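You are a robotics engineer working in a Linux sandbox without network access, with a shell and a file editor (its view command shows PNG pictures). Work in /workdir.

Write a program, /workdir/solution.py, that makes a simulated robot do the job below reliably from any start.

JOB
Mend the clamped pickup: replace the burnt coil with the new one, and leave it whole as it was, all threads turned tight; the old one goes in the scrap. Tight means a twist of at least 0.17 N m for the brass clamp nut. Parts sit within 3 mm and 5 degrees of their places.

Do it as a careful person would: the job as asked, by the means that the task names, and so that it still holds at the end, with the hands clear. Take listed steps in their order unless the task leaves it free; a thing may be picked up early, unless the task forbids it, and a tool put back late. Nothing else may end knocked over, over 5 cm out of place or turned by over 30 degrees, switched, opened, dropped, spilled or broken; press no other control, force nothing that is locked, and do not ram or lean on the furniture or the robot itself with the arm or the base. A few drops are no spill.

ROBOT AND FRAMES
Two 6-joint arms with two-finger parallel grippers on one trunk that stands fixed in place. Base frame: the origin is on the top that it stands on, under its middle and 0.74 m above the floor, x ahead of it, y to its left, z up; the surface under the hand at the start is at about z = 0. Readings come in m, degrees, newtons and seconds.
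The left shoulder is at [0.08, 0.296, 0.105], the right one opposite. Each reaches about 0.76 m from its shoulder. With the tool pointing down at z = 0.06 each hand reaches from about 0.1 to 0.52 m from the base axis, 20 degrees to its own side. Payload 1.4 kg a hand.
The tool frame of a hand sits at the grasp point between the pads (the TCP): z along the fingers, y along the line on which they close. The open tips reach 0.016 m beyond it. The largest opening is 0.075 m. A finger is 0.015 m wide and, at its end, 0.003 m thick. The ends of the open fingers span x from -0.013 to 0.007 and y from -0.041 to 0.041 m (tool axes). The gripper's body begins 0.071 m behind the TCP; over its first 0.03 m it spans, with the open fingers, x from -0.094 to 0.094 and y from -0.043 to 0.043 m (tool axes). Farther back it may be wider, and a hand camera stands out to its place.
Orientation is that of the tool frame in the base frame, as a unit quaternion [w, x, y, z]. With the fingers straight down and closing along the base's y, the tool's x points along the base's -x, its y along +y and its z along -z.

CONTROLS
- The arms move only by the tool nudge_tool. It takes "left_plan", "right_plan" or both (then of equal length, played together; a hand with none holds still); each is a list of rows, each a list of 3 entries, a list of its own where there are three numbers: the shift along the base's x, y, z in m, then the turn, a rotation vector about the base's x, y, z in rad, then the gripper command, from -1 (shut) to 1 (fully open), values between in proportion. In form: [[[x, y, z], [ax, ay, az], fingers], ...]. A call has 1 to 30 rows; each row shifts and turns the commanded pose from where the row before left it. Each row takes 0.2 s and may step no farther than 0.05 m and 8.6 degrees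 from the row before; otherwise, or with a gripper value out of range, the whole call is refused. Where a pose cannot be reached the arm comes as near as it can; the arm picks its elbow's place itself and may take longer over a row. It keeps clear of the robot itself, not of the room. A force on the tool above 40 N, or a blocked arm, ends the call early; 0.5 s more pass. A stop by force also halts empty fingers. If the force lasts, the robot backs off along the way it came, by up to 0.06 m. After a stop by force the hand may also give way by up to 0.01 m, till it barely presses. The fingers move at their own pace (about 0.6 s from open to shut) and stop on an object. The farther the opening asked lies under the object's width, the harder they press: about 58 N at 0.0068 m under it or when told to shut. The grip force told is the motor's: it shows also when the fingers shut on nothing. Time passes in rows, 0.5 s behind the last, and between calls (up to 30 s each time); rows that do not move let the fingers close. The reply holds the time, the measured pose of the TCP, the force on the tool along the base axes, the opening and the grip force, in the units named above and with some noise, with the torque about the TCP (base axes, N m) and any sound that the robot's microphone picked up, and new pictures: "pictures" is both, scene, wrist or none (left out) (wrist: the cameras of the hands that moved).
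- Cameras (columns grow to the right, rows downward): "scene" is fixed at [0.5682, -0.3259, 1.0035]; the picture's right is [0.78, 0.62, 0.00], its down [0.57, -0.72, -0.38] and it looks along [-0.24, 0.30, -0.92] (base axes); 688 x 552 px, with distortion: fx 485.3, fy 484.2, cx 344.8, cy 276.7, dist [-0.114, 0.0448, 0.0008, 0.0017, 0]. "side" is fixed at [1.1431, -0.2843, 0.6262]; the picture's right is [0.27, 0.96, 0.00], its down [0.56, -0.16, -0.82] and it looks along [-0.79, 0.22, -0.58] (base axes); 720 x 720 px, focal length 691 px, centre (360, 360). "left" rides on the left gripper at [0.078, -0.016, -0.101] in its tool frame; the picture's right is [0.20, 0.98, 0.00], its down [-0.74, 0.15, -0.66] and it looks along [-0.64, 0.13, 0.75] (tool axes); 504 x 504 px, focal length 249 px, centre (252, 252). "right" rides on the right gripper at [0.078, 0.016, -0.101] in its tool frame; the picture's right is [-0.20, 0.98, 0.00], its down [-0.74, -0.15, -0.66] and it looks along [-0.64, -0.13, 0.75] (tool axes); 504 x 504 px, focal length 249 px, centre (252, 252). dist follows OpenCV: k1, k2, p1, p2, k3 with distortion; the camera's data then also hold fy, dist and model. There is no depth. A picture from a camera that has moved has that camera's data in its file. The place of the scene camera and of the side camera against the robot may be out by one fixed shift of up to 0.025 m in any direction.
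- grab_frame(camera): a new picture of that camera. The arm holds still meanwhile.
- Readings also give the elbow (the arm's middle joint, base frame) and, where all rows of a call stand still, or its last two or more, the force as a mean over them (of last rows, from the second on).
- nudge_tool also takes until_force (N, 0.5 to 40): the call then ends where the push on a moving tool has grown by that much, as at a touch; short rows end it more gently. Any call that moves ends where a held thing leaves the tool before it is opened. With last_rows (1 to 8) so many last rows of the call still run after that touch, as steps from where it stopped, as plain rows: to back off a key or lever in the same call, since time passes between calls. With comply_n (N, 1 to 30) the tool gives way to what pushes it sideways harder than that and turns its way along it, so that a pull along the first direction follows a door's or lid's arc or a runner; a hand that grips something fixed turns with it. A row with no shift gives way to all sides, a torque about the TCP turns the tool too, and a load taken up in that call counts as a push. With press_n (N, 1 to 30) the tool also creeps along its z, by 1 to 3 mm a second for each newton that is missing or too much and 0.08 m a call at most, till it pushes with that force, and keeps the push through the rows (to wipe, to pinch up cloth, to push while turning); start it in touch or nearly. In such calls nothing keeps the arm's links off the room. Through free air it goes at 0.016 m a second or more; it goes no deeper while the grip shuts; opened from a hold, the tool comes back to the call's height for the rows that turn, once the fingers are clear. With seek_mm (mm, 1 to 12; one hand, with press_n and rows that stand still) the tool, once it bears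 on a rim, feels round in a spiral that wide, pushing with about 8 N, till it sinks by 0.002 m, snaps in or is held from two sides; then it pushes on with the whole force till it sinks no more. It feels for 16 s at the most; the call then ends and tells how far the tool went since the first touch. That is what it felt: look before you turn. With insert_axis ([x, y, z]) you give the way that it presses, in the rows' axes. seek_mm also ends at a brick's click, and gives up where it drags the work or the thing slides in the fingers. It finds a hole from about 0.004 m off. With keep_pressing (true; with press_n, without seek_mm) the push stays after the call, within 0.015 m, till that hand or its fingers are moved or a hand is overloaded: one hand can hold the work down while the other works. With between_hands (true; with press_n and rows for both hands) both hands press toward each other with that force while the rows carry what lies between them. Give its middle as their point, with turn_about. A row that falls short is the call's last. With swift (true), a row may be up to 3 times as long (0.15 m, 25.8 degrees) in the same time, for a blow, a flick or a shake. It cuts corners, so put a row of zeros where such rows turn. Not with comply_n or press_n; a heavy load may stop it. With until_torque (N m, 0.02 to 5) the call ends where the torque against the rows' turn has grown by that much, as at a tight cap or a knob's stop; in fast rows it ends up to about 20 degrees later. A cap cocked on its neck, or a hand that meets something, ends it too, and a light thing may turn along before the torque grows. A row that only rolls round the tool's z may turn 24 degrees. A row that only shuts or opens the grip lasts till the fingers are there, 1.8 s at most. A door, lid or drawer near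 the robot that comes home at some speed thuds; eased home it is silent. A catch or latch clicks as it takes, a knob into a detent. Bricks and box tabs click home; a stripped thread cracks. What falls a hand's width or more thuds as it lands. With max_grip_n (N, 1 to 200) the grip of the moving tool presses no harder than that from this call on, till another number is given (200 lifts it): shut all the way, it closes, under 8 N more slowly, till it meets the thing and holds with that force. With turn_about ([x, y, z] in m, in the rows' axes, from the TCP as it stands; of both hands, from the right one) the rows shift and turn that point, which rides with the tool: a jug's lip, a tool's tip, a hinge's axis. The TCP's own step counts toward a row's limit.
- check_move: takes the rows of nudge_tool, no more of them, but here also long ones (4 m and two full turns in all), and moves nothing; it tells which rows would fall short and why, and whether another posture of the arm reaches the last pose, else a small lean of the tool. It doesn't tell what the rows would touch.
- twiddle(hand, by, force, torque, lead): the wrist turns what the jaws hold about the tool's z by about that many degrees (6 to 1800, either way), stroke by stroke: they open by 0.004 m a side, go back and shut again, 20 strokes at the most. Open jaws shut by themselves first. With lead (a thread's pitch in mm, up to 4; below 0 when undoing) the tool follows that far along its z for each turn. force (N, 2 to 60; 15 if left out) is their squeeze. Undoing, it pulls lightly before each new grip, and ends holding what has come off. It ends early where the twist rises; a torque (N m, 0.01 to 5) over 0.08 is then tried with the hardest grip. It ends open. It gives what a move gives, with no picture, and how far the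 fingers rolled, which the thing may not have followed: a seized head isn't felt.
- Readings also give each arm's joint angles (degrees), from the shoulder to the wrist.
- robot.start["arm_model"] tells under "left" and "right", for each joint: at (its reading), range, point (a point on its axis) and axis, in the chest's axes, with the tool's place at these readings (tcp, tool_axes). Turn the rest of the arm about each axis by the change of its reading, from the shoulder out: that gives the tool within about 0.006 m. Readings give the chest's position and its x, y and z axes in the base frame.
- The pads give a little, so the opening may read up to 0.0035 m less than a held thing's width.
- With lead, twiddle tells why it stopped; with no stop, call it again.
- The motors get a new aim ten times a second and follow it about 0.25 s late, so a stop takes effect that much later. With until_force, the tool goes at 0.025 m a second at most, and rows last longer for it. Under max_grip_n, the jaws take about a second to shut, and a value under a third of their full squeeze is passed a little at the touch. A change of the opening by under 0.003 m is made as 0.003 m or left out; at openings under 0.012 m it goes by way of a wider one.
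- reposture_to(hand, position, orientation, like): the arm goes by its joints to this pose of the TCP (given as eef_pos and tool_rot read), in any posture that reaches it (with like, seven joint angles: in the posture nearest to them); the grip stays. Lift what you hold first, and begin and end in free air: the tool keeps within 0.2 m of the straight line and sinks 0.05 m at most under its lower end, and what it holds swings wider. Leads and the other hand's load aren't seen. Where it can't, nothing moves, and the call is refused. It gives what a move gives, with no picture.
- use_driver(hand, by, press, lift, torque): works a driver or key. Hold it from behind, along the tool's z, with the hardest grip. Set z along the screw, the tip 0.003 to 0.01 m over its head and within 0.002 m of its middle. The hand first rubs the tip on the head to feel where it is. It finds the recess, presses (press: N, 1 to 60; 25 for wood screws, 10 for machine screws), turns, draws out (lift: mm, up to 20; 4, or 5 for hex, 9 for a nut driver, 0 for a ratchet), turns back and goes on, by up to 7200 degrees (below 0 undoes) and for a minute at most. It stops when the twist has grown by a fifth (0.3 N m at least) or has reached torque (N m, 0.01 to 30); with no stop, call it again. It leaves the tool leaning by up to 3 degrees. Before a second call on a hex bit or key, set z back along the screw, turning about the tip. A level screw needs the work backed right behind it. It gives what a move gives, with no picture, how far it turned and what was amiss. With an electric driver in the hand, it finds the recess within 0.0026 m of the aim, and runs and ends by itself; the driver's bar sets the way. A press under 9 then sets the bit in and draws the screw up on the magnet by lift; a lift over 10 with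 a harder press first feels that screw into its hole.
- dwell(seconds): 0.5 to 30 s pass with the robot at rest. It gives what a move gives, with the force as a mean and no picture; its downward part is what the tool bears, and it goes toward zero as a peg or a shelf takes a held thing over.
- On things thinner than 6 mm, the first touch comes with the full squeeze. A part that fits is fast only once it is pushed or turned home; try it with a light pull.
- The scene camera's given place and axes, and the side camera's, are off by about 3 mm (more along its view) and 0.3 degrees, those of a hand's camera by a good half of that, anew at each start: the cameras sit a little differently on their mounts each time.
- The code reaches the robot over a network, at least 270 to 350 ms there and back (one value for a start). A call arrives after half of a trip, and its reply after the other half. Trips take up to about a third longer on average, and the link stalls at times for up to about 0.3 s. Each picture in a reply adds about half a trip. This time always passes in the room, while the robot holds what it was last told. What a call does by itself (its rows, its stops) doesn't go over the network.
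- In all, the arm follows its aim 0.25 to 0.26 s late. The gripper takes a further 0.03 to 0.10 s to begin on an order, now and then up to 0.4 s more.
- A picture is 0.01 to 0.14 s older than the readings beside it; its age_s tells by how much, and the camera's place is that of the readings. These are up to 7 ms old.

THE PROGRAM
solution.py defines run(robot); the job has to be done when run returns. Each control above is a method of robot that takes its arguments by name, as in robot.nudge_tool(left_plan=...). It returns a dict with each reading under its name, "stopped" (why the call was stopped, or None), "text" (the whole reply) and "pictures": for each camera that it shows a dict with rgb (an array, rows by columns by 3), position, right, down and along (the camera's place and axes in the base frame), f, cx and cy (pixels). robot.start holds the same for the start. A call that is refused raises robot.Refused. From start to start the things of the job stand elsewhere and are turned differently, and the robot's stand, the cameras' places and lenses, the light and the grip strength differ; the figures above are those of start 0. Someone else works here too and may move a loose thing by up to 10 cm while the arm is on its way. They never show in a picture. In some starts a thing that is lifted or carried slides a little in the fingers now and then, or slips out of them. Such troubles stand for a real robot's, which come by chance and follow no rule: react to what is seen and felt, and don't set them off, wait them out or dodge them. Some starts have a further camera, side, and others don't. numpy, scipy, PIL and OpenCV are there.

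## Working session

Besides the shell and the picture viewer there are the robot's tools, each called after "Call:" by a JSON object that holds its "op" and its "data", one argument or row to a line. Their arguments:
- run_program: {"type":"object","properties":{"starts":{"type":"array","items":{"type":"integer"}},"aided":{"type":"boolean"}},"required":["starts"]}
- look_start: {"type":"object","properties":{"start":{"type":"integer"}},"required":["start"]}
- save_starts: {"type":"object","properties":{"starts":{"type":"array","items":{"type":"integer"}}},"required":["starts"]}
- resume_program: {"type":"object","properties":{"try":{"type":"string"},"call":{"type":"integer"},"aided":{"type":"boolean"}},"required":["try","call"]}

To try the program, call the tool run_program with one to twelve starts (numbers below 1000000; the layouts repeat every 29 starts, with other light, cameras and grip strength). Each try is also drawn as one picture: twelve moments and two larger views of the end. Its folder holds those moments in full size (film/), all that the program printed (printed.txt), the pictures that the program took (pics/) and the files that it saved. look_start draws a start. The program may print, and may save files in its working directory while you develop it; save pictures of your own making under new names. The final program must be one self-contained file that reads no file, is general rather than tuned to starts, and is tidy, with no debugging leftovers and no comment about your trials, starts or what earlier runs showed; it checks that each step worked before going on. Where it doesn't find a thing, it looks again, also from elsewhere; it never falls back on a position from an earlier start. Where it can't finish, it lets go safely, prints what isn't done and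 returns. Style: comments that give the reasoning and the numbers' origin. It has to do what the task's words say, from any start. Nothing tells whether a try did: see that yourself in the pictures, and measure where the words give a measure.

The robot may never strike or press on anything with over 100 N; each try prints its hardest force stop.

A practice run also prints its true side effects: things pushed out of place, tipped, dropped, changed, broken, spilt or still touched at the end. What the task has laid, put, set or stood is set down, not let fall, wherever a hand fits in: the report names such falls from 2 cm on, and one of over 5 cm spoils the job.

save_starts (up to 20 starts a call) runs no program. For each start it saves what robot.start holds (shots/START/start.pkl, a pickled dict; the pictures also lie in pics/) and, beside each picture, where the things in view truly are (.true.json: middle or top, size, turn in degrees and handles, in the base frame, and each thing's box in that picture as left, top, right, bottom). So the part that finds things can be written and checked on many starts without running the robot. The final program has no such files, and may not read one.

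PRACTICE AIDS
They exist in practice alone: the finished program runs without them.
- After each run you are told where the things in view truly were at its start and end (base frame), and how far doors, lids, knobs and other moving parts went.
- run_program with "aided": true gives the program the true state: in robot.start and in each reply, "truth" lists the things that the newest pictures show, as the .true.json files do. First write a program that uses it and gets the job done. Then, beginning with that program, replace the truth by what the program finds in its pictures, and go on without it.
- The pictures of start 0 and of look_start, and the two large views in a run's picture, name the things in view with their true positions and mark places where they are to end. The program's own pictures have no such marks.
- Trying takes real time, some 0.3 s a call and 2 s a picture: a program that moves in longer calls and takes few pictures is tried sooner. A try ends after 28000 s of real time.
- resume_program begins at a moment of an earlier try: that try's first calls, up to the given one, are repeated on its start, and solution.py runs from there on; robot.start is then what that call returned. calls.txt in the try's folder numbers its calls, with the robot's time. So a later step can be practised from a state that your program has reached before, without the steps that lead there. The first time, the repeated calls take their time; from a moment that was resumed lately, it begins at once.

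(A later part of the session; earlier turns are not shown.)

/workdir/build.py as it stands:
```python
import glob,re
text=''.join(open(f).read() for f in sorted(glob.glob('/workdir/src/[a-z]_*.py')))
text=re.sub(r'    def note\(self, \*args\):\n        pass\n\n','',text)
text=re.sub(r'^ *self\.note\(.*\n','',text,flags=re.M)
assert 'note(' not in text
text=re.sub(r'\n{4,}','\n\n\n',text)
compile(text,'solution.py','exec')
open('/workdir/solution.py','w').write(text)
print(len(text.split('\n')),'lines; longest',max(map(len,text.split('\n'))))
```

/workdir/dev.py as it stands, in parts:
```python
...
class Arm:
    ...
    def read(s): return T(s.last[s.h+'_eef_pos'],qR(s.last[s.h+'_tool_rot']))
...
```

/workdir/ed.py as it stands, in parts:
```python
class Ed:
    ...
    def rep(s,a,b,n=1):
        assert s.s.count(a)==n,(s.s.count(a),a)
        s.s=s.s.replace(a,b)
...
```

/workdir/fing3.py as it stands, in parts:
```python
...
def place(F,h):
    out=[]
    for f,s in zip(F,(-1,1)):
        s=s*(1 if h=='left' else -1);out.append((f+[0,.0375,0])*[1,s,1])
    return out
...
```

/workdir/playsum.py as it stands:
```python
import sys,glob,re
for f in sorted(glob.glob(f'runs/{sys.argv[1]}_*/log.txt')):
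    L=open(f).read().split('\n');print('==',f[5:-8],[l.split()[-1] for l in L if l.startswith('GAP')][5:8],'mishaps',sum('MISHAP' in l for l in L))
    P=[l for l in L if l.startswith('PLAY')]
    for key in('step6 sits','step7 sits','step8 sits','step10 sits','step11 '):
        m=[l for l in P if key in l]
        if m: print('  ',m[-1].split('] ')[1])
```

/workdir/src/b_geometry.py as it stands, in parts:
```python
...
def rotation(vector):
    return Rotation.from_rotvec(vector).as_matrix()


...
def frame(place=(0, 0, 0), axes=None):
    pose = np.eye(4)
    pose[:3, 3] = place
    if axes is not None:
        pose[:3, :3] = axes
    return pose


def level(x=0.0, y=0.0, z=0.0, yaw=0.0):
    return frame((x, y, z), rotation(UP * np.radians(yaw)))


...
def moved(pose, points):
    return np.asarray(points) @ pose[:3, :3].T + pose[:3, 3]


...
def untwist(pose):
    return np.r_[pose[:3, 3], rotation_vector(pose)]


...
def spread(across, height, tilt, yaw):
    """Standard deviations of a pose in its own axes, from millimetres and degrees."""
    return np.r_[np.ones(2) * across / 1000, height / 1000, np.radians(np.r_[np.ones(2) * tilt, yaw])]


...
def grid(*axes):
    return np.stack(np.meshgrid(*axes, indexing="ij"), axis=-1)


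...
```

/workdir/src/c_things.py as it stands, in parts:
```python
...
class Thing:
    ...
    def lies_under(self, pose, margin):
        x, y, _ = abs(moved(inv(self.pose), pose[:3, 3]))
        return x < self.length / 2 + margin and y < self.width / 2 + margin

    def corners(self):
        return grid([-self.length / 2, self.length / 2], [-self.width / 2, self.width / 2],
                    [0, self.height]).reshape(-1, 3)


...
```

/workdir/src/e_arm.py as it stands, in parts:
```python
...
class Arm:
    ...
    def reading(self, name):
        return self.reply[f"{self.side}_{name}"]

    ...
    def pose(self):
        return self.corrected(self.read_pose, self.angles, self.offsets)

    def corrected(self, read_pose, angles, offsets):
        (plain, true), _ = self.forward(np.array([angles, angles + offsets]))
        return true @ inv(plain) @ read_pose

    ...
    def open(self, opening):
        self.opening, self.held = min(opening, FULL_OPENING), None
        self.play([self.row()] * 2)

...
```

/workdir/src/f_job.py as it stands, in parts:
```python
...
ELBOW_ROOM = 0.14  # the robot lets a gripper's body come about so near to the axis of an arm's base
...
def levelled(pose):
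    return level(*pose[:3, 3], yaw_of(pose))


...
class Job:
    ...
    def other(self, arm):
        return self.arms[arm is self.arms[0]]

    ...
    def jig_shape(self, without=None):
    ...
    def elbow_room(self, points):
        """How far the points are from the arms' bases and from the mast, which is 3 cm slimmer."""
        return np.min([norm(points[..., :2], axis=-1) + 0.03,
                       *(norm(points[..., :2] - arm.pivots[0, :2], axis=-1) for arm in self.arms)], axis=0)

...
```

Call:
{"op": "run_program", "data": {
  "starts": [255,256,253,257,12,9],
  "aided": true
}}

```text
start 255: the program ran to its end; ended at 2238 s after 1302 calls; force stops 0; side effects: none; picture: runs/064_start255/film.png
truly, at the start (base frame, m): potting jig middle [0.175, 0.207, 0.033], turned -84.0 degrees; magnet plate middle [0.175, 0.207, 0.028], turned -84.0 degrees; new coil middle [0.122, 0.008, 0.016], turned 136.0 degrees; cream pickup cover middle [0.175, 0.207, 0.034], turned -84.0 degrees; blue clamp bar middle [0.175, 0.207, 0.048], turned -84.0 degrees; brass clamp nut middle [0.168, 0.269, 0.059], turned -84.0 degrees; brass clamp nut middle [0.182, 0.145, 0.059], turned -84.0 degrees; scrap top [0.275, -0.295, 0.004], turned -89.0 degrees; scrap tray middle [0.275, -0.295, 0.013], turned -89.0 degrees; pickup leaflet middle [0.526, 0.096, 0.133], turned -80.0 degrees; coil board middle [0.193, -0.032, 0.005], turned -87.0 degrees; blue cloth middle [0.266, 0.643, 0.019], its own corners [[0.216, 0.63, 0.001], [0.278, 0.555, 0.001], [0.285, 0.576, 0.063], [0.306, 0.781, 0.001]], 24% lying open
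truly, at the end (base frame, m): potting jig middle [0.182, 0.211, 0.033], turned -89.0 degrees; magnet plate middle [0.181, 0.212, 0.028], turned -89.0 degrees; new coil middle [0.182, 0.212, 0.031], turned 91.0 degrees; cream pickup cover middle [0.182, 0.212, 0.034], turned -89.0 degrees; blue clamp bar middle [0.183, 0.211, 0.047], turned -89.0 degrees; brass clamp nut middle [0.18, 0.273, 0.058], turned 162.0 degrees; brass clamp nut middle [0.184, 0.149, 0.058], turned -38.0 degrees; burnt coil middle [0.271, -0.296, 0.011], turned 105.0 degrees; scrap top [0.275, -0.295, 0.004], turned -89.0 degrees; scrap tray middle [0.275, -0.295, 0.013], turned -89.0 degrees; pickup leaflet middle [0.526, 0.096, 0.133], turned -80.0 degrees; coil board middle [0.193, -0.032, 0.005], turned -87.0 degrees; blue cloth middle [0.266, 0.643, 0.019], its own corners [[0.216, 0.63, 0.001], [0.278, 0.555, 0.001], [0.285, 0.576, 0.063], [0.306, 0.781, 0.001]], 24% lying open
done

start 256: the program ran to its end; ended at 1745 s after 831 calls; force stops 0; side effects: none; picture: runs/064_start256/film.png
truly, at the start (base frame, m): potting jig middle [0.176, 0.144, 0.033], turned -7.0 degrees; magnet plate middle [0.176, 0.144, 0.028], turned -7.0 degrees; new coil middle [0.233, -0.167, 0.016], turned -96.0 degrees; cream pickup cover middle [0.176, 0.144, 0.034], turned -7.0 degrees; blue clamp bar middle [0.176, 0.144, 0.048], turned -7.0 degrees; brass clamp nut middle [0.114, 0.151, 0.059], turned -7.0 degrees; brass clamp nut middle [0.237, 0.136, 0.059], turned -7.0 degrees; scrap top [0.37, -0.342, 0.004], turned -106.0 degrees; scrap tray middle [0.37, -0.342, 0.013], turned -106.0 degrees; blue cloth middle [0.366, 0.543, 0.019], its own corners [[0.316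, 0.53, 0.001], [0.378, 0.455, 0.001], [0.385, 0.476, 0.063], [0.406, 0.681, 0.001]], 24% lying open; coil board middle [0.297, -0.076, 0.005], turned -84.0 degrees; pickup leaflet middle [0.623, 0.065, 0.133], turned -81.0 degrees; grey t-shirt middle [0.115, 0.556, 0.041], its own corners (two of the hem, then the upper outer ends) [[-0.021, 0.6, 0.002], [0.115, 0.574, 0.001], [0.029, 0.479, 0.003], [0.045, 0.635, 0.001]], the middle of its top edge [0.254, 0.547, 0.009], 13% lying open
truly, at the end (base frame, m): potting jig middle [0.175, 0.148, 0.033], turned -9.0 degrees; magnet plate middle [0.174, 0.149, 0.028], turned -9.0 degrees; cream pickup cover middle [0.175, 0.149, 0.034], turned -9.0 degrees; blue clamp bar middle [0.175, 0.149, 0.047], turned -9.0 degrees; brass clamp nut middle [0.113, 0.158, 0.058], turned -29.0 degrees; brass clamp nut middle [0.236, 0.138, 0.058], turned -28.0 degrees; burnt coil middle [0.367, -0.341, 0.011], turned 63.0 degrees; scrap top [0.37, -0.342, 0.004], turned -106.0 degrees; scrap tray middle [0.37, -0.342, 0.013], turned -106.0 degrees; blue cloth middle [0.366, 0.543, 0.019], its own corners [[0.316, 0.53, 0.001], [0.378, 0.455, 0.001], [0.385, 0.476, 0.063], [0.406, 0.681, 0.001]], 24% lying open; coil board middle [0.297, -0.076, 0.005], turned -84.0 degrees; pickup leaflet middle [0.623, 0.065, 0.133], turned -81.0 degrees; grey t-shirt middle [0.115, 0.556, 0.041], its own corners (two of the hem, then the upper outer ends) [[-0.021, 0.6, 0.002], [0.115, 0.574, 0.001], [0.029, 0.479, 0.003], [0.045, 0.635, 0.001]], the middle of its top edge [0.254, 0.547, 0.009], 13% lying open
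done

start 253: the program ran to its end; ended at 1694 s after 802 calls; force stops 0; side effects: none; picture: runs/064_start253/film.png
truly, at the start (base frame, m): potting jig middle [0.191, 0.217, 0.033], turned -99.0 degrees; magnet plate middle [0.191, 0.217, 0.028], turned -99.0 degrees; new coil middle [0.241, 0.033, 0.016], turned -35.0 degrees; cream pickup cover middle [0.191, 0.217, 0.034], turned -99.0 degrees; blue clamp bar middle [0.191, 0.217, 0.048], turned -99.0 degrees; brass clamp nut middle [0.201, 0.279, 0.059], turned -99.0 degrees; brass clamp nut middle [0.182, 0.156, 0.059], turned -99.0 degrees; scrap top [0.388, -0.295, 0.004], turned -81.0 degrees; scrap tray middle [0.388, -0.295, 0.013], turned -81.0 degrees; pickup leaflet middle [0.663, 0.171, 0.133], turned -91.0 degrees; coil board middle [0.297, -0.045, 0.005], turned -82.0 degrees; blue cloth middle [0.366, 0.643, 0.019], its own corners [[0.316, 0.63, 0.001], [0.378, 0.555, 0.001], [0.385, 0.576, 0.063], [0.406, 0.781, 0.001]], 24% lying open
truly, at the end (base frame, m): potting jig middle [0.19, 0.218, 0.033], turned -98.0 degrees; magnet plate middle [0.19, 0.219, 0.028], turned -98.0 degrees; cream pickup cover middle [0.191, 0.218, 0.034], turned -98.0 degrees; blue clamp bar middle [0.191, 0.218, 0.047], turned -98.0 degrees; brass clamp nut middle [0.199, 0.28, 0.058], turned -33.0 degrees; brass clamp nut middle [0.182, 0.157, 0.058], turned -78.0 degrees; burnt coil middle [0.384, -0.296, 0.011], turned -75.0 degrees; scrap top [0.388, -0.295, 0.004], turned -81.0 degrees; scrap tray middle [0.388, -0.295, 0.013], turned -81.0 degrees; pickup leaflet middle [0.663, 0.171, 0.133], turned -91.0 degrees; coil board middle [0.297, -0.045, 0.005], turned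 -82.0 degrees; blue cloth middle [0.366, 0.643, 0.019], its own corners [[0.316, 0.63, 0.001], [0.378, 0.555, 0.001], [0.385, 0.576, 0.063], [0.406, 0.781, 0.001]], 24% lying open
done

start 257: the program ran to its end; ended at 1814 s after 956 calls; force stops 0; side effects: none; picture: runs/064_start257/film.png
truly, at the start (base frame, m): potting jig middle [0.238, 0.297, 0.033], turned -124.0 degrees; magnet plate middle [0.238, 0.297, 0.028], turned -124.0 degrees; new coil middle [0.271, -0.211, 0.016], turned 102.0 degrees; cream pickup cover middle [0.238, 0.297, 0.034], turned -124.0 degrees; blue clamp bar middle [0.238, 0.297, 0.048], turned -124.0 degrees; brass clamp nut middle [0.272, 0.348, 0.059], turned -124.0 degrees; brass clamp nut middle [0.203, 0.245, 0.059], turned -124.0 degrees; scrap top [0.354, -0.369, 0.004], turned -55.0 degrees; scrap tray middle [0.354, -0.369, 0.013], turned -55.0 degrees; coil board middle [0.305, -0.11, 0.005], turned -96.0 degrees; blue cloth middle [0.366, 0.543, 0.019], its own corners [[0.316, 0.53, 0.001], [0.378, 0.455, 0.001], [0.385, 0.476, 0.063], [0.406, 0.681, 0.001]], 24% lying open; pickup leaflet middle [0.607, 0.009, 0.133], turned -94.0 degrees; grey t-shirt middle [0.115, 0.556, 0.041], its own corners (two of the hem, then the upper outer ends) [[-0.021, 0.6, 0.002], [0.115, 0.574, 0.001], [0.029, 0.479, 0.003], [0.045, 0.635, 0.001]], the middle of its top edge [0.254, 0.547, 0.009], 13% lying open
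truly, at the end (base frame, m): potting jig middle [0.237, 0.296, 0.033], turned -124.0 degrees; magnet plate middle [0.237, 0.296, 0.028], turned -123.0 degrees; cream pickup cover middle [0.237, 0.295, 0.034], turned -124.0 degrees; blue clamp bar middle [0.238, 0.296, 0.047], turned -124.0 degrees; brass clamp nut middle [0.271, 0.348, 0.058], turned -95.0 degrees; brass clamp nut middle [0.203, 0.245, 0.058], turned -99.0 degrees; burnt coil middle [0.356, -0.372, 0.011], turned 134.0 degrees; scrap top [0.353, -0.37, 0.004], turned -55.0 degrees; scrap tray middle [0.353, -0.37, 0.013], turned -55.0 degrees; coil board middle [0.305, -0.11, 0.005], turned -96.0 degrees; blue cloth middle [0.366, 0.543, 0.019], its own corners [[0.316, 0.53, 0.001], [0.378, 0.455, 0.001], [0.385, 0.475, 0.061], [0.406, 0.681, 0.001]], 24% lying open; pickup leaflet middle [0.607, 0.009, 0.133], turned -94.0 degrees; grey t-shirt middle [0.115, 0.556, 0.041], its own corners (two of the hem, then the upper outer ends) [[-0.021, 0.6, 0.002], [0.115, 0.574, 0.001], [0.029, 0.479, 0.003], [0.045, 0.635, 0.001]], the middle of its top edge [0.254, 0.547, 0.009], 13% lying open
Trying again: the right hand was stopped on its way.
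done

start 12: the program ran to its end; ended at 1904 s after 981 calls; force stops 0; side effects: none; picture: runs/064_start12/film.png
truly, at the start (base frame, m): potting jig middle [0.313, 0.27, 0.033], turned -112.0 degrees; magnet plate middle [0.313, 0.27, 0.028], turned -112.0 degrees; new coil middle [0.29, 0.109, 0.013], turned 15.0 degrees; cream pickup cover middle [0.313, 0.27, 0.034], turned -112.0 degrees; blue clamp bar middle [0.313, 0.27, 0.048], turned -112.0 degrees; brass clamp nut middle [0.336, 0.328, 0.059], turned -112.0 degrees; brass clamp nut middle [0.29, 0.213, 0.059], turned -112.0 degrees; scrap top [0.417, -0.264, 0.004], turned -89.0 degrees; scrap tray middle [0.417, -0.264, 0.013], turned -89.0 degrees; pickup leaflet middle [0.62, 0.077, 0.133], turned -97.0 degrees; coil board middle [0.295, -0.03, 0.005], turned -90.0 degrees; blue cloth middle [0.366, 0.643, 0.019], its own corners [[0.316, 0.63, 0.001], [0.378, 0.555, 0.001], [0.385, 0.576, 0.063], [0.406, 0.781, 0.001]], 24% lying open
truly, at the end (base frame, m): potting jig middle [0.313, 0.271, 0.033], turned -112.0 degrees; magnet plate middle [0.314, 0.27, 0.028], turned -112.0 degrees; new coil middle [0.313, 0.27, 0.031], turned 68.0 degrees; cream pickup cover middle [0.313, 0.27, 0.034], turned -112.0 degrees; blue clamp bar middle [0.314, 0.27, 0.047], turned -112.0 degrees; brass clamp nut middle [0.336, 0.328, 0.058], turned -114.0 degrees; brass clamp nut middle [0.29, 0.213, 0.058], turned -71.0 degrees; burnt coil middle [0.413, -0.266, 0.011], turned -99.0 degrees; scrap top [0.415, -0.264, 0.004], turned -89.0 degrees; scrap tray middle [0.415, -0.264, 0.013], turned -89.0 degrees; pickup leaflet middle [0.62, 0.077, 0.133], turned -97.0 degrees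; coil board middle [0.295, -0.03, 0.005], turned -90.0 degrees; blue cloth middle [0.366, 0.643, 0.019], its own corners [[0.316, 0.63, 0.001], [0.378, 0.555, 0.001], [0.385, 0.576, 0.063], [0.406, 0.781, 0.001]], 24% lying open
done

start 9: the program ran to its end; ended at 1953 s after 1044 calls; force stops 0; side effects: none; picture: runs/064_start9/film.png
truly, at the start (base frame, m): potting jig middle [0.192, 0.206, 0.033], turned -78.0 degrees; magnet plate middle [0.192, 0.206, 0.028], turned -78.0 degrees; new coil middle [0.167, -0.127, 0.016], turned 126.0 degrees; cream pickup cover middle [0.192, 0.206, 0.034], turned -78.0 degrees; blue clamp bar middle [0.192, 0.206, 0.048], turned -78.0 degrees; brass clamp nut middle [0.179, 0.267, 0.059], turned -78.0 degrees; brass clamp nut middle [0.205, 0.146, 0.059], turned -78.0 degrees; scrap top [0.39, -0.318, 0.004], turned -70.0 degrees; scrap tray middle [0.39, -0.318, 0.013], turned -70.0 degrees; pickup leaflet middle [0.57, 0.03, 0.133], turned -79.0 degrees; coil board middle [0.239, -0.05, 0.005], turned -86.0 degrees; blue cloth middle [0.316, 0.593, 0.019], its own corners [[0.266, 0.58, 0.001], [0.328, 0.505, 0.001], [0.335, 0.526, 0.063], [0.356, 0.731, 0.001]], 24% lying open
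truly, at the end (base frame, m): potting jig middle [0.201, 0.211, 0.033], turned -86.0 degrees; magnet plate middle [0.201, 0.212, 0.028], turned -86.0 degrees; new coil middle [0.201, 0.212, 0.031], turned 94.0 degrees; cream pickup cover middle [0.202, 0.212, 0.034], turned -86.0 degrees; blue clamp bar middle [0.202, 0.21, 0.047], turned -86.0 degrees; brass clamp nut middle [0.197, 0.273, 0.058], turned -61.0 degrees; brass clamp nut middle [0.205, 0.149, 0.058], turned -27.0 degrees; burnt coil middle [0.396, -0.318, 0.011], turned 116.0 degrees; scrap top [0.392, -0.316, 0.004], turned -70.0 degrees; scrap tray middle [0.392, -0.316, 0.013], turned -70.0 degrees; pickup leaflet middle [0.57, 0.03, 0.133], turned -79.0 degrees; coil board middle [0.239, -0.05, 0.005], turned -86.0 degrees; blue cloth middle [0.316, 0.593, 0.019], its own corners [[0.266, 0.58, 0.001], [0.328, 0.505, 0.001], [0.335, 0.526, 0.063], [0.356, 0.731, 0.001]], 24% lying open
done
```

```bash
cd /workdir && python3 build.py >/dev/null; python3 playsum.py 064; grep -n -B6 -A3 MISHAP runs/064_start257/log.txt | sed -E 's/ M=\[[^]]*\]//' | cut -c1-420
```

```text
== 064_start12 ['1.7', '1.3', '2.0'] mishaps 0
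   step6 sits  pl(-0.9,-0.4,0) co(-0.9,-0.4,0)
   step7 sits  pl(-0.9,-0.4,0) co(-0.9,-0.4,0) cv(-0.9,-0.4,0) SEEN(-0.3,-0.8,-0.1) 0.80
   step8 sits  pl(-0.9,-0.4,0) co(-0.9,-0.4,0) cv(-0.9,-0.4,0) ba(-0.9,-0.4,0) SEEN(0.2,-1.0,-0.4) 0.87
   step10 sits  pl(0.0,0.0,0) co(0.0,0.0,0) cv(0.0,0.0,-1) ba(0.0,0.0,-1) SEEN(0.5,-0.5,-0.6) 0.96
   step11 straddle  pl(-0.6,-1.3,0) co(-0.9,-0.4,0) cv(-0.9,-0.4,0) ba(-0.6,-1.3,0) SEEN(0.6,-1.2,-0.8) 0.89
== 064_start253 ['0.8', '0.9', '2.9'] mishaps 0
   step6 sits  pl(0.9,1.1,0) co(0.0,0.0,0)
   step7 sits  pl(0.9,1.1,0) co(0.0,0.0,0) cv(0.0,0.0,0) SEEN(-0.3,-0.2,-0.4) 0.97
   step8 sits  pl(0.9,1.1,0) co(0.0,0.0,0) cv(0.0,0.0,0) ba(0.1,-1.0,0) SEEN(-0.6,-0.2,-0.5) 0.99
   step10 sits  pl(1.0,0.1,0) co(0.0,0.0,0) cv(0.1,-1.0,0) ba(0.1,-1.0,0) SEEN(0.1,-0.4,-0.5) 0.83
   step11 straddle  pl(1.0,0.1,0) co(1.0,0.1,0) cv(0.1,-1.0,0) ba(0.1,-1.0,0) SEEN(0.8,-0.5,-0.4) 0.95
== 064_start255 ['4.1', '0.3', '1.0'] mishaps 0
   step6 sits  pl(0.0,1.0,0) co(0.0,1.0,0)
   step7 sits  pl(0.0,1.0,0) co(0.0,0.0,0) cv(0.0,0.0,0) SEEN(0.2,-0.3,0.0) 0.87
   step8 sits  pl(0.0,1.0,0) co(0.0,0.0,0) cv(0.0,0.0,0) ba(0.0,0.0,1) SEEN(1.0,-0.2,0.0) 0.89
   step10 sits  pl(0.0,1.0,0) co(0.0,1.0,0) cv(0.0,0.0,0) ba(0.0,1.0,1) SEEN(0.6,-0.2,-0.2) 0.73
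   step11 straddle  pl(1.0,1.0,0) co(1.0,-0.0,0) cv(1.0,-0.0,0) ba(-0.0,-1.0,0) SEEN(-0.2,-0.1,-0.4) 0.73
== 064_start256 ['5.0', '0.4', '2.6'] mishaps 0
   step6 sits  pl(0.2,-1.0,0) co(0.2,-1.0,0)
   step7 sits  pl(0.2,-1.0,0) co(0.2,-1.0,0) cv(0.2,-1.0,0) SEEN(-0.1,-0.4,0.1) 0.87
   step8 sits  pl(0.2,-1.0,0) co(0.2,-1.0,0) cv(0.2,-1.0,0) ba(1.0,0.2,0) SEEN(-0.4,-0.4,0.4) 0.79
   step10 sits  pl(0.0,-0.0,0) co(0.0,-0.0,1) cv(0.0,-0.0,0) ba(0.8,1.1,0) SEEN(-0.5,-0.5,-0.0) 0.99
   step11 straddle  pl(1.1,-0.8,0) co(0.2,-1.0,0) cv(0.2,-1.0,0) ba(0.2,-1.0,0) SEEN(-1.2,-0.5,0.0) 0.90
== 064_start257 ['3.0', '2.5', '0.8'] mishaps 1
   step6 sits  pl(0.0,0.0,0) co(0.8,0.5,0)
   step7 sits  pl(0.0,0.0,0) co(0.0,0.0,0) cv(0.0,0.0,-1) SEEN(-1.0,-0.6,-1.0) 0.86
   step8 sits  pl(0.0,0.0,0) co(0.0,0.0,0) cv(0.0,0.0,-1) ba(0.8,0.5,0) SEEN(-0.9,-0.9,-0.8) 0.92
   step10 sits  pl(0.0,0.0,0) co(0.0,0.0,-1) cv(0.0,0.0,-1) ba(0.0,0.0,0) SEEN(-0.1,-0.3,-0.5) 0.95
   step11 straddle  pl(0.0,0.0,1) co(0.0,0.0,0) cv(-0.8,-0.6,0) ba(0.6,-0.8,0) SEEN(-0.1,-0.8,-0.5) 0.87
== 064_start9 ['0.9', '0.8', '1.3'] mishaps 0
   step6 sits  pl(0.0,0.0,0) co(1.0,-0.1,0)
   step7 sits  pl(0.0,0.0,0) co(1.0,-0.1,0) cv(0.0,0.0,0) SEEN(0.4,-0.3,0.0) 0.97
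   step8 sits  pl(0.0,0.0,0) co(1.0,-0.1,0) cv(0.0,0.0,0) ba(-1.0,0.1,0) SEEN(0.3,-0.3,0.1) 0.97
   step10 sits  pl(0.0,0.0,0) co(1.0,-0.1,0) cv(0.0,0.0,0) ba(-1.0,0.1,0) SEEN(-0.0,-0.7,0.2) 0.89
   step11 straddle  pl(1.0,-0.1,0) co(1.0,-0.1,0) cv(0.9,-1.1,0) ba(-1.1,-0.9,0) SEEN(-0.1,-0.6,-0.1) 0.83
469-[394] touch_down<park<fetch t=805.8 r p=[284.1  90.5  23.2] F=[-2.4, -4.8, -0.8] w=0.0293 j7=-20.8 el=45.5 E=[172.1 -88.9 253.1] lead=[0. 0. 0.] stopped in row 4 (right hand): the force on the tool changed by as much as was asked; the commanded pose now lies on the row's line, as far along as the tool got
470-GAP new coil 3.0
471-[395] open<let_go<let_go t=807.3 r p=[284.3  89.5  22.2] F=[1.5, 2.4, -0.3] w=0.0522 j7=-20.8 el=45.9 E=[172.  -90.1 252.9] lead=[-0.2  1.   1. ]
472-[396] let_go<let_go<park t=809.1 r p=[288.   94.5  59.7] F=[-3.0, -4.8, -1.5] w=0.0522 j7=-20.9 el=34.7 E=[173.8 -87.1 249. ] lead=[-3.6 -5.1  2.5]
473-   [397] see new coil 1.14 at [284.8  91.1   4.9] yaw 82.7 tilt 2.7
474-[398] cross<go_home<make_way t=811.5 r p=[267.7  59.  108.9] F=[2.7, 5.2, 0.3] w=0.0522 j7=-20.8 el=47.5 E=[ 154.8 -120.9  296.1] lead=[0. 0. 0.] right hand out of reach, approached as far as the arm can: row 3 (row 3: joint 4 at its end (1 is at the shoulder); short by 0.018 m and 0.0 degrees)
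475:      MISHAP the right hand was stopped on its way
476-[399] cross<go_home<make_way t=816.6 r p=[ 235.  -304.   201.4] F=[0.9, 0.2, 1.3] w=0.0522 j7=-1.5 el=107.8 E=[ -44.1 -298.2  337.9] lead=[ 1.1  4.6 -0.8]
477-[400] cross<go_home<make_way t=819.5 r p=[ 398.2 -296.5  131.7] F=[-3.1, 0.0, -0.6] w=0.0522 j7=0.6 el=73.3 E=[ 188.8 -300.   346. ] lead=[ 2.5  3.3 -1.7]
478-[403] cross<travel<clasp t=823.2 l p=[237.2 300.1 200.2] F=[0.3, -0.6, 2.2] w=0.0522 j7=-0.1 el=108.2 E=[-44.  300.1 338.3] lead=[-3.7 -2.4 -0.5]
```

```bash
cd /workdir && for f in src/*.py; do awk -v f=$f 'length>120 && !/self.note/ {print f":"NR": "$0}' $f; done; grep -n -i -E "trial|start [0-9]|layout|debug|earlier run|TODO|practice" solution.py
```

```text
src/e_arm.py:113:         angles[:, 0] += np.degrees(np.arctan2(away[:, 1], away[:, 0]) - np.arctan2(at_rest[1], at_rest[0])) * self.axes[0, 2]
src/e_arm.py:152:         if self.held and ("left the tool" in self.reply["text"] or self.reading("gripper_width") < 0.3 * self.held.width):
src/e_arm.py:263:             roots = [corners[4] + [0.005, 0, -0.025], corners[4] * [0, 1, 0] + [-0.07, 0, -0.07], [-0.07, corners[0, 1], -0.05]]
src/e_arm.py:282:             errors = [untwist(inv(self.corrected(read_pose, angles, values[:6])) @ level(*values[6:8], 0, values[8]) @ inv(seen))
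src/f_job.py:93:                     pose, match = locate(view, self.jig_shape() if thing is self.jig else shape, pose, spread(6, 1, 0.5, 4))
src/f_job.py:96:                     if thing.handled and view.earlier:  # what was there before is hardly a part that has been moved since
src/f_job.py:106:                    for other in self.parts if other is not thing and other.shapes is thing.shapes and other.pose is not None)
src/f_job.py:137:         in_jig = thing is not self.jig and self.jig.pose is not None and self.jig.lies_under(pose, 0) and pose[2, 3] < 0.012
src/f_job.py:178:             nearer = [self.sighting(arm, view, thing, frame(gap * sight) @ levelled(pose), spread(6, 4, 3, 2)) for gap in (0.012, 0.024)]
src/f_job.py:266:         self.fitted[part] = (level(*part.seat[:2, 3], np.clip(place[2, 3] - part.seat[2, 3], 0, THREAD_LENGTH) + part.seat[2, 3])
src/f_job.py:321:         grips = [grip_pose(gap + 0.01 * np.sin(np.radians(abs(pitch))) + 0.025 * np.sin(np.radians(abs(lean))), yaw, pitch, lean)
src/f_job.py:326:         costs = abs(options - [0, 0, min(thing.slant, 10), 0]) @ [100, 0, 1 / 20, 1 / 4] + 500 * np.maximum(0, 0.006 - room)
src/f_job.py:358:         remoteness = norm(points[..., :2] - near, axis=2) + 4 * np.maximum(0, ELBOW_ROOM + 0.085 - self.elbow_room(points))
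src/f_job.py:432:         needed = moved(levelled(part.pose), grid(steps(part.length / 2, 0.004), steps(part.width / 2 + 0.02, 0.004), 0.002))
src/f_job.py:501:                 room = self.headroom(np.array([moved(goal, points[points[:, 2] < -0.02]) for goal in goals]), thing).min(axis=1)
src/f_job.py:513:             lie = frame((0, way * thing.height / 2, 0), rotation([way * np.radians(50), 0, 0])) @ level(y=way * thing.width / 2)
src/f_job.py:568:         """Get a loose thing upright into an upright hand. One that lies far off or the wrong way up takes several grips."""
src/f_job.py:680:         return self.arm.move(*(self.over_nut(nut, yaw, rise + lead * (yaw - start) / 360) for yaw in yaws[1:]), **options)
src/f_job.py:858:             # Pictures err mostly along the line of sight. A part that has missed stands at a known height, which tells how far.
src/f_job.py:1017:                 *((f"taking off the {part.name}", self.take_off, part) for part in (*self.nuts, self.bar, self.cover, self.burnt)),
src/f_job.py:1018:                 *((f"fitting the {part.name}", self.put_on, part) for part in (self.coil, self.cover, self.bar, *self.nuts)),
```

```bash
cd /workdir && cat build.py ed.py; sed -n 1,204p src/d_vision.py
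```

```text
import glob,re
text=''.join(open(f).read() for f in sorted(glob.glob('/workdir/src/[a-z]_*.py')))
text=re.sub(r'    def note\(self, \*args\):\n        pass\n\n','',text)
text=re.sub(r'^ *self\.note\(.*\n','',text,flags=re.M)
assert 'note(' not in text
text=re.sub(r'\n{4,}','\n\n\n',text)
compile(text,'solution.py','exec')
open('/workdir/solution.py','w').write(text)
print(len(text.split('\n')),'lines; longest',max(map(len,text.split('\n'))))
class Ed:
    def __init__(s,p): s.p=p; s.s=open(p).read()
    def rep(s,a,b,n=1):
        assert s.s.count(a)==n,(s.s.count(a),a)
        s.s=s.s.replace(a,b)
    def between(s,start,end,new):
        assert s.s.count(start)==1,(s.s.count(start),start)
        i=s.s.index(start); j=s.s.index(end,i+1) if end else len(s.s)
        s.s=s.s[:i]+new+s.s[j:]
    def __enter__(s): return s
    def __exit__(s,t,v,tb):
        if t is None: open(s.p,'w').write(s.s)
# ---------------------------------------------------------------- seeing

EDGE_DIRECTIONS = 12
STRONG_EDGE = 12.0  # grey levels a pixel; the grain and the mat's mottle stay under about 8
GLARE = 225  # the cameras' white lies between 235 and 255


def camera_pose(picture):
    left, _, right = np.linalg.svd(np.array([picture["right"], picture["down"], picture["along"]], float).T)
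    return frame(picture["position"], left @ right)


class View:
    """A picture with the pose that its camera is believed to have had."""

    def __init__(self, picture, pose):
        self.image, self.pose = picture["rgb"].astype(np.float32), pose
        self.focal = np.array([picture["f"], picture.get("fy", picture["f"])])
        self.centre = np.array([picture["cx"], picture["cy"]]) - 0.5
        self.distortion = picture.get("dist")
        self.clear = np.pad(np.ones(np.array(self.image.shape[:2]) - 6, np.uint8), 3)
        self.earlier = None  # of a fixed camera: its view before the job began

    def pixels(self, points):
        local = moved(inv(self.pose), points)
        flat = np.clip(local[..., :2] / np.maximum(local[..., 2:], 1e-3), -1.5, 1.5)
        if self.distortion is not None:
            k1, k2, p1, p2, k3 = self.distortion
            x, y = flat[..., :1], flat[..., 1:]
            r = x * x + y * y
            skew = [2 * p1 * x * y + p2 * (r + 2 * x * x), p1 * (r + 2 * y * y) + 2 * p2 * x * y]
            flat = flat * (1 + r * (k1 + r * (k2 + r * k3))) + np.concatenate(skew, axis=-1)
        return flat * self.focal + self.centre

    def cells(self, points):
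        """Row and column of each point; what is out of the picture falls on its blanked border."""
        pixels = np.clip(np.rint(self.pixels(points)), 0, np.array(self.clear.shape[::-1]) - 1).astype(int)
        return pixels[..., 1], pixels[..., 0]

    def blank(self, polygon):
        corners = np.rint(self.pixels(polygon)).astype(np.int32)
        cv2.fillPoly(self.clear, [corners], 0)
        cv2.polylines(self.clear, [corners], True, 0, 7)

    def trace(self, pose, points, directions):
        """Pixels of edge points, with the edges' unit normals there."""
        pixels = self.pixels(moved(pose, points))
        along = self.pixels(moved(pose, points + 1e-4 * directions)) - pixels
        return pixels, along[:, ::-1] * [-1, 1] / (norm(along, axis=1, keepdims=True) + 1e-12)

    def nearest_edges(self, pixels, normals, reach):
        """Distance along each normal to the likeliest edge within `reach` pixels, and its strength."""
        offsets = steps(reach + 1, 0.5)
        line = pixels[:, None] + offsets[:, None] * normals[:, None]
        profile = 0
        for side in (-1, 0, 1):
            places = (line + side * (normals[:, ::-1] * [1, -1])[:, None]).astype(np.float32)
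            profile += cv2.remap(self.image, places, None, cv2.INTER_CUBIC, borderMode=cv2.BORDER_REPLICATE) / 3
        slope = norm(profile[:, 2:] - profile[:, :-2], axis=2)
        before, here, after, offsets = slope[:, :-2], slope[:, 1:-1], slope[:, 2:], offsets[2:-2]
        merit = (here >= before) * (here > after) * np.minimum(here, 80) ** 0.7 * np.exp(-(offsets / reach) ** 2)
        best = np.arange(len(pixels)), merit.argmax(axis=1)
        bend = np.minimum(before[best] - 2 * here[best] + after[best], -1e-6)
        found = merit[best] > 0
        return (offsets[best[1]] + 0.25 * (before[best] - after[best]) / bend) * found, here[best] * found

    @cached_property
    def edge_maps(self):
        """For each direction, how surely an edge with that normal passes near each pixel."""
        smooth = cv2.GaussianBlur(self.image, (0, 0), 1)
        right, down = cv2.Sobel(smooth, -1, 1, 0) / 8, cv2.Sobel(smooth, -1, 0, 1) / 8
        angles = np.arange(EDGE_DIRECTIONS, dtype=np.float32) * np.pi / EDGE_DIRECTIONS
        maps = np.array([norm(right * np.cos(angle) + down * np.sin(angle), axis=2) for angle in angles])
        maps = np.clip((maps - 2) / 10, 0, 1) * (maps / (maps.max(axis=0) + 1e-6)) ** 8
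        maps = np.array([cv2.GaussianBlur(cv2.dilate(one, np.ones((3, 3))), (0, 0), 1.5) for one in maps])
        return np.where(self.clear, maps, 0.25)

    @cached_property
    def colours(self):
        """Log of red and of blue over green, and the brightness, each against the green mat's."""
        image = cv2.GaussianBlur(self.image, (0, 0), 0.8) + 4
        red, blue = np.log(image[..., 0] / image[..., 1]), np.log(image[..., 2] / image[..., 1])
        light = image.max(axis=2)
        # Colour casts run from blue to yellow, so they leave the sum of the two nearly alone.
        mat = (red + blue < -0.11) & (abs(red - blue) < 0.22) & (red < -0.02) & (light > 50)
        if mat.sum() < 2000:
            return red + 0.11, blue + 0.09, light / 130
        return red - np.median(red[mat]), blue - np.median(blue[mat]), light / np.median(light[mat])

    def share(self, colour, points):
        """Whether each point has the colour (1 or 0); not a number where it is out of sight."""
        cells = self.cells(points)
        return np.where(self.clear[cells], colour(*(layer[cells] for layer in self.colours)), np.nan)


def likely_poses(view, shape, guess, doubt, others=(), count=4):
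    """Try a grid of poses within two standard deviations and keep those with most edges in place."""
    pixel = norm(guess[:3, 3] - view.pose[:3, 3]) / view.focal[0]
    step = max(3 * pixel, doubt[:2].min() / 9)
    shifts = grid(*map(steps, 2 * doubt[:3], (step, step, 2 * step))).reshape(-1, 3) @ guess[:3, :3].T
    turns = grid(*map(steps, 2 * doubt[3:], np.radians((7, 5, 3.5)))).reshape(-1, 3)
    points, directions = outline_of(shape, guess, view.pose[:3, 3], others)
    found = []
    for turn in turns if len(points) else ():
        pose = guess @ frame(axes=rotation(turn))
        few = slice(None, None, 1 + len(points) // 100)
        _, normals = view.trace(pose, points[few], directions[few])
        bins = np.rint(np.arctan2(normals[:, 1], normals[:, 0]) / np.pi * EDGE_DIRECTIONS).astype(int)
        rows, columns = view.cells(moved(pose, points[few]) + shifts[:, None])
        merit = view.edge_maps[bins % EDGE_DIRECTIONS, rows, columns].mean(axis=1)
        found.append((merit.max(), frame(shifts[merit.argmax()]) @ pose))
    return [pose for _, pose in sorted(found, key=lambda pair: -pair[0])[:count]]


def fit(view, shape, start, guess, doubt, others=(), reaches=(6, 4, 3, 2, 1.5, 1.5)):
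    """Pull a shape's edges onto the picture's; returns the pose and the share of edges that match."""
    pose = start
    for reach in reaches:
        points, directions = outline_of(shape, pose, view.pose[:3, 3], others)
        seen = view.clear[view.cells(moved(pose, points))] > 0
        if seen.sum() < max(15, 0.25 * len(points)):
            return pose, 0.0
        points = points[seen]
        pixels, normals = view.trace(pose, points, directions[seen])
        gaps, strength = view.nearest_edges(pixels, normals, reach)
        slopes = np.stack([np.sum((view.pixels(moved(pose @ twist(1e-5 * axis), points)) - pixels) * normals, axis=1)
                           for axis in np.eye(6)], axis=1) / 1e-5
        strayed, change = untwist(inv(guess) @ pose), np.zeros(6)
        for _ in range(6):
            weights = np.clip((strength - 8) / 30, 0, 1) / (1 + ((gaps - slopes @ change) / (0.3 * reach)) ** 2) ** 2
            change = np.linalg.solve(slopes.T * weights @ slopes + np.diag(doubt ** -2.0),
                                     slopes.T @ (weights * gaps) - strayed / doubt ** 2)
        pose = pose @ twist(change)
    return pose, np.mean((abs(gaps - slopes @ change) < 1) & (strength > STRONG_EDGE))


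def locate(view, shape, guess, doubt, others=()):
    starts = [guess] + likely_poses(view, shape, guess, doubt, others)
    return max((fit(view, shape, start, guess, doubt, others) for start in starts), key=lambda pair: pair[1])


def edge_match(view, shape, pose):
    """The share of a shape's edges that match with the pose just as it is."""
    return fit(view, shape, pose, pose, np.full(6, 1e-6), reaches=(2,))[1]


def colour_match(view, thing, pose):
    """How much more of the thing's colour shows just inside its top rim than just outside."""
    block = thing.shape[0]
    inside, outside = (view.share(thing.colour, moved(pose, block.points + UP * block.top + gap * block.normals))
                       for gap in (-0.003, 0.005))
    return max(0, np.nansum(inside - outside)) / max(10, np.isfinite(inside - outside).sum())


def is_printed(view, thing, pose):
    """The leaflet shows the parts too, but with paper all round them."""
    half = np.array([thing.length, thing.width]) / 2
    around = grid(*map(steps, half + 0.024, (0.004, 0.004)), 0).reshape(-1, 3)
    shares = view.share(paper, moved(pose, around[(abs(around[:, :2]) > half + 0.008).any(axis=1)]))
    return np.nansum(shares) > 0.75 * np.isfinite(shares).sum()


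def is_phantom(view, thing, pose, blocks):
    """Whether a fit lacks the thing's colour, or the blocks' edges that it should hide show through it."""
    eye = view.pose[:3, 3]
    top = grid(steps(thing.length / 2 - 0.003, 0.002), steps(thing.width / 2 - 0.003, 0.002), thing.height)
    top = moved(pose, top.reshape(-1, 3))
    # Glare can wash out all of a thing's colour, but against the blocks it may as well be theirs.
    washed_out = np.median(view.image[view.cells(top)], axis=1) > GLARE
    washed_out &= ~np.any([block.hides(eye, 2 * top - eye, 0.004) for block in blocks], axis=0)
    hidden = np.any([block.hides(eye, top, 0.002) for block in blocks], axis=0)
    coloured = np.maximum(view.share(thing.colour, top), washed_out)[~hidden]
    if np.nansum(coloured) <= 0.2 * np.isfinite(coloured).sum():
        return True
    points, directions = outline_of(blocks, np.eye(4), eye)
    behind = np.any([block.hides(eye, points, -0.002) for block in placed(thing.shape, pose)], axis=0)
    behind &= view.clear[view.cells(points)] > 0
    if behind.sum() < 20:
        return False
    gaps, strength = view.nearest_edges(*view.trace(np.eye(4), points[behind], directions[behind]), 2)
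    return np.mean((abs(gaps) < 1) & (strength > STRONG_EDGE)) > 0.5


def patches(view, thing, low, high, count, floor=0.0):
    """Level poses between two corners where a patch of the thing's size and colour lies at height `floor`."""
    cell, ring = 0.004, 0.014
    points = grid(np.arange(low[0], high[0], cell), np.arange(low[1], high[1], cell), floor + thing.height)[:, :, 0]
    foreign = np.nan_to_num(view.share(not_bench, points), nan=0.5).astype(np.float32)
    own = np.nan_to_num(view.share(thing.colour, points), nan=0.2).astype(np.float32)
    window = grid(*[steps(thing.length / 2 + 2 * ring, cell)] * 2, 0)[:, :, 0]
    yaws, merits = np.arange(0, 1 if thing.round else 180, 7.5), []
    for yaw in yaws:
        outside = (abs(moved(level(yaw=-yaw), window))[..., :2] - [thing.length / 2, thing.width / 2]).max(axis=2)
        box, border = outside < 0, (outside > cell) & (outside < cell + ring)
        merits.append(cv2.filter2D(0.6 * own + 0.4 * foreign, -1, box / box.sum())
                      - cv2.filter2D(0.4 * own + 0.3 * foreign, -1, border / border.sum()))
    best, merit, found = np.argmax(merits, axis=0), np.max(merits, axis=0), []
    for _ in range(count):
        index = np.unravel_index(merit.argmax(), merit.shape)
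        found.append((level(*points[index][:2], floor, yaws[best[index]]), merit[index]))
        merit[norm(points - points[index], axis=2) < 0.6 * thing.length] = -1
    return found
```

```bash
cd /workdir && cp solution.py /tmp/before.py && python3 - <<'E'
from ed import Ed
with Ed('src/e_arm.py') as e:
    e.rep('''        angles[:, 0] += np.degrees(np.arctan2(away[:, 1], away[:, 0]) - np.arctan2(at_rest[1], at_rest[0])) * self.axes[0, 2]
''','''        angles[:, 0] += np.degrees(np.arctan2(away[:, 1], away[:, 0])
                                   - np.arctan2(at_rest[1], at_rest[0])) * self.axes[0, 2]
''')
    e.rep('''        if self.held and ("left the tool" in self.reply["text"] or self.reading("gripper_width") < 0.3 * self.held.width):
''','''        if self.held and ("left the tool" in self.reply["text"]
                          or self.reading("gripper_width") < 0.3 * self.held.width):
''')
    e.rep('''corners[4] * [0, 1, 0] + [-0.07, 0, -0.07], [-0.07, corners[0, 1], -0.05]]
''','''corners[4] * [0, 1, 0] + [-0.07, 0, -0.07],
                     [-0.07, corners[0, 1], -0.05]]
''')
    e.rep('''            errors = [untwist(inv(self.corrected(read_pose, angles, values[:6])) @ level(*values[6:8], 0, values[8]) @ inv(seen))
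                      / spread(1.2, 1.2, 0.5, 0.5) for read_pose, angles, seen in sightings]
''','''            errors = [untwist(inv(self.corrected(read_pose, angles, values[:6]))
                              @ level(*values[6:8], 0, values[8]) @ inv(seen)) / spread(1.2, 1.2, 0.5, 0.5)
                      for read_pose, angles, seen in sightings]
''')
with Ed('src/f_job.py') as e:
    e.rep('''self.jig_shape() if thing is self.jig else shape, pose, spread(6, 1, 0.5, 4))
''','''self.jig_shape() if thing is self.jig else shape, pose,
                                         spread(6, 1, 0.5, 4))
''')
    e.rep('''  # what was there before is hardly a part that has been moved since''','''  # what was there before is hardly a part moved since''')
    e.rep('''                   for other in self.parts if other is not thing and other.shapes is thing.shapes and other.pose is not None)
''','''                   for other in self.parts
                   if other is not thing and other.shapes is thing.shapes and other.pose is not None)
''')
    e.rep('''        in_jig = thing is not self.jig and self.jig.pose is not None and self.jig.lies_under(pose, 0) and pose[2, 3] < 0.012
''','''        in_jig = (thing is not self.jig and self.jig.pose is not None
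                  and self.jig.lies_under(pose, 0) and pose[2, 3] < 0.012)
''')
    e.rep('''spread(6, 4, 3, 2)) for gap in (0.012, 0.024)]
''','''spread(6, 4, 3, 2))
                      for gap in (0.012, 0.024)]
''')
    e.rep('''        self.fitted[part] = (level(*part.seat[:2, 3], np.clip(place[2, 3] - part.seat[2, 3], 0, THREAD_LENGTH) + part.seat[2, 3])
''','''        self.fitted[part] = (level(*part.seat[:2, 3],
                                   np.clip(place[2, 3] - part.seat[2, 3], 0, THREAD_LENGTH) + part.seat[2, 3])
''')
    e.rep('''np.sin(np.radians(abs(lean))), yaw, pitch, lean)
                 for gap, yaw, pitch, lean in options]
''','''np.sin(np.radians(abs(lean))),
                           yaw, pitch, lean) for gap, yaw, pitch, lean in options]
''')
    e.rep('''        costs = abs(options - [0, 0, min(thing.slant, 10), 0]) @ [100, 0, 1 / 20, 1 / 4] + 500 * np.maximum(0, 0.006 - room)
''','''        costs = (abs(options - [0, 0, min(thing.slant, 10), 0]) @ [100, 0, 1 / 20, 1 / 4]
                 + 500 * np.maximum(0, 0.006 - room))
''')
    e.rep('''        remoteness = norm(points[..., :2] - near, axis=2) + 4 * np.maximum(0, ELBOW_ROOM + 0.085 - self.elbow_room(points))
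''','''        remoteness = (norm(points[..., :2] - near, axis=2)
                      + 4 * np.maximum(0, ELBOW_ROOM + 0.085 - self.elbow_room(points)))
''')
    e.rep('''        needed = moved(levelled(part.pose), grid(steps''','''        needed = moved(levelled(part.pose),
                       grid(steps''')
    e.rep('''points[points[:, 2] < -0.02]) for goal in goals]), thing).min(axis=1)
''','''points[points[:, 2] < -0.02]) for goal in goals]),
                                     thing).min(axis=1)
''')
    e.rep('''            lie = frame((0, way * thing.height / 2, 0), rotation([way * np.radians(50), 0, 0])) @ level(y=way * thing.width / 2)
''','''            lie = (frame((0, way * thing.height / 2, 0), rotation([way * np.radians(50), 0, 0]))
                   @ level(y=way * thing.width / 2))
''')
    e.rep('''"""Get a loose thing upright into an upright hand. One that lies far off or the wrong way up takes several grips."""''',
          '''"""Get a loose thing upright into an upright hand. One far off or the wrong way up takes several grips."""''')
    e.rep('''rise + lead * (yaw - start) / 360) for yaw in yaws[1:]), **options)
''','''rise + lead * (yaw - start) / 360) for yaw in yaws[1:]),
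                             **options)
''')
    e.rep('''            # Pictures err mostly along the line of sight. A part that has missed stands at a known height, which tells how far.
''','''            # Pictures err mostly along the line of sight.
            # A part that has missed stands at a known height, which tells how far.
''')
    e.rep('''self.take_off, part) for part in (*self.nuts, self.bar, self.cover, self.burnt)),
''','''self.take_off, part)
                  for part in (*self.nuts, self.bar, self.cover, self.burnt)),
''')
    e.rep('''self.put_on, part) for part in (self.coil, self.cover, self.bar, *self.nuts)),
''','''self.put_on, part)
                  for part in (self.coil, self.cover, self.bar, *self.nuts)),
''')
E
python3 build.py; python3 - <<'E'
import ast,difflib
a,b=(ast.unparse(ast.parse(open(f).read())).split('\n') for f in('/tmp/before.py','/workdir/solution.py'))
print('\n'.join(l for l in difflib.unified_diff(a,b,n=0,lineterm='')))
E
grep -n -E "open\(['\"]|pickle|import |\.save|imwrite|truth" solution.py
```

```text
1869 lines; longest 120
--- 
+++ 
@@ -1247 +1247 @@
-        """Get a loose thing upright into an upright hand. One that lies far off or the wrong way up takes several grips."""
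+        """Get a loose thing upright into an upright hand. One far off or the wrong way up takes several grips."""
3:import re
4:from contextlib import suppress
5:from functools import cached_property
7:import cv2
8:import numpy as np
9:from scipy.optimize import least_squares
10:from scipy.spatial.transform import Rotation
```

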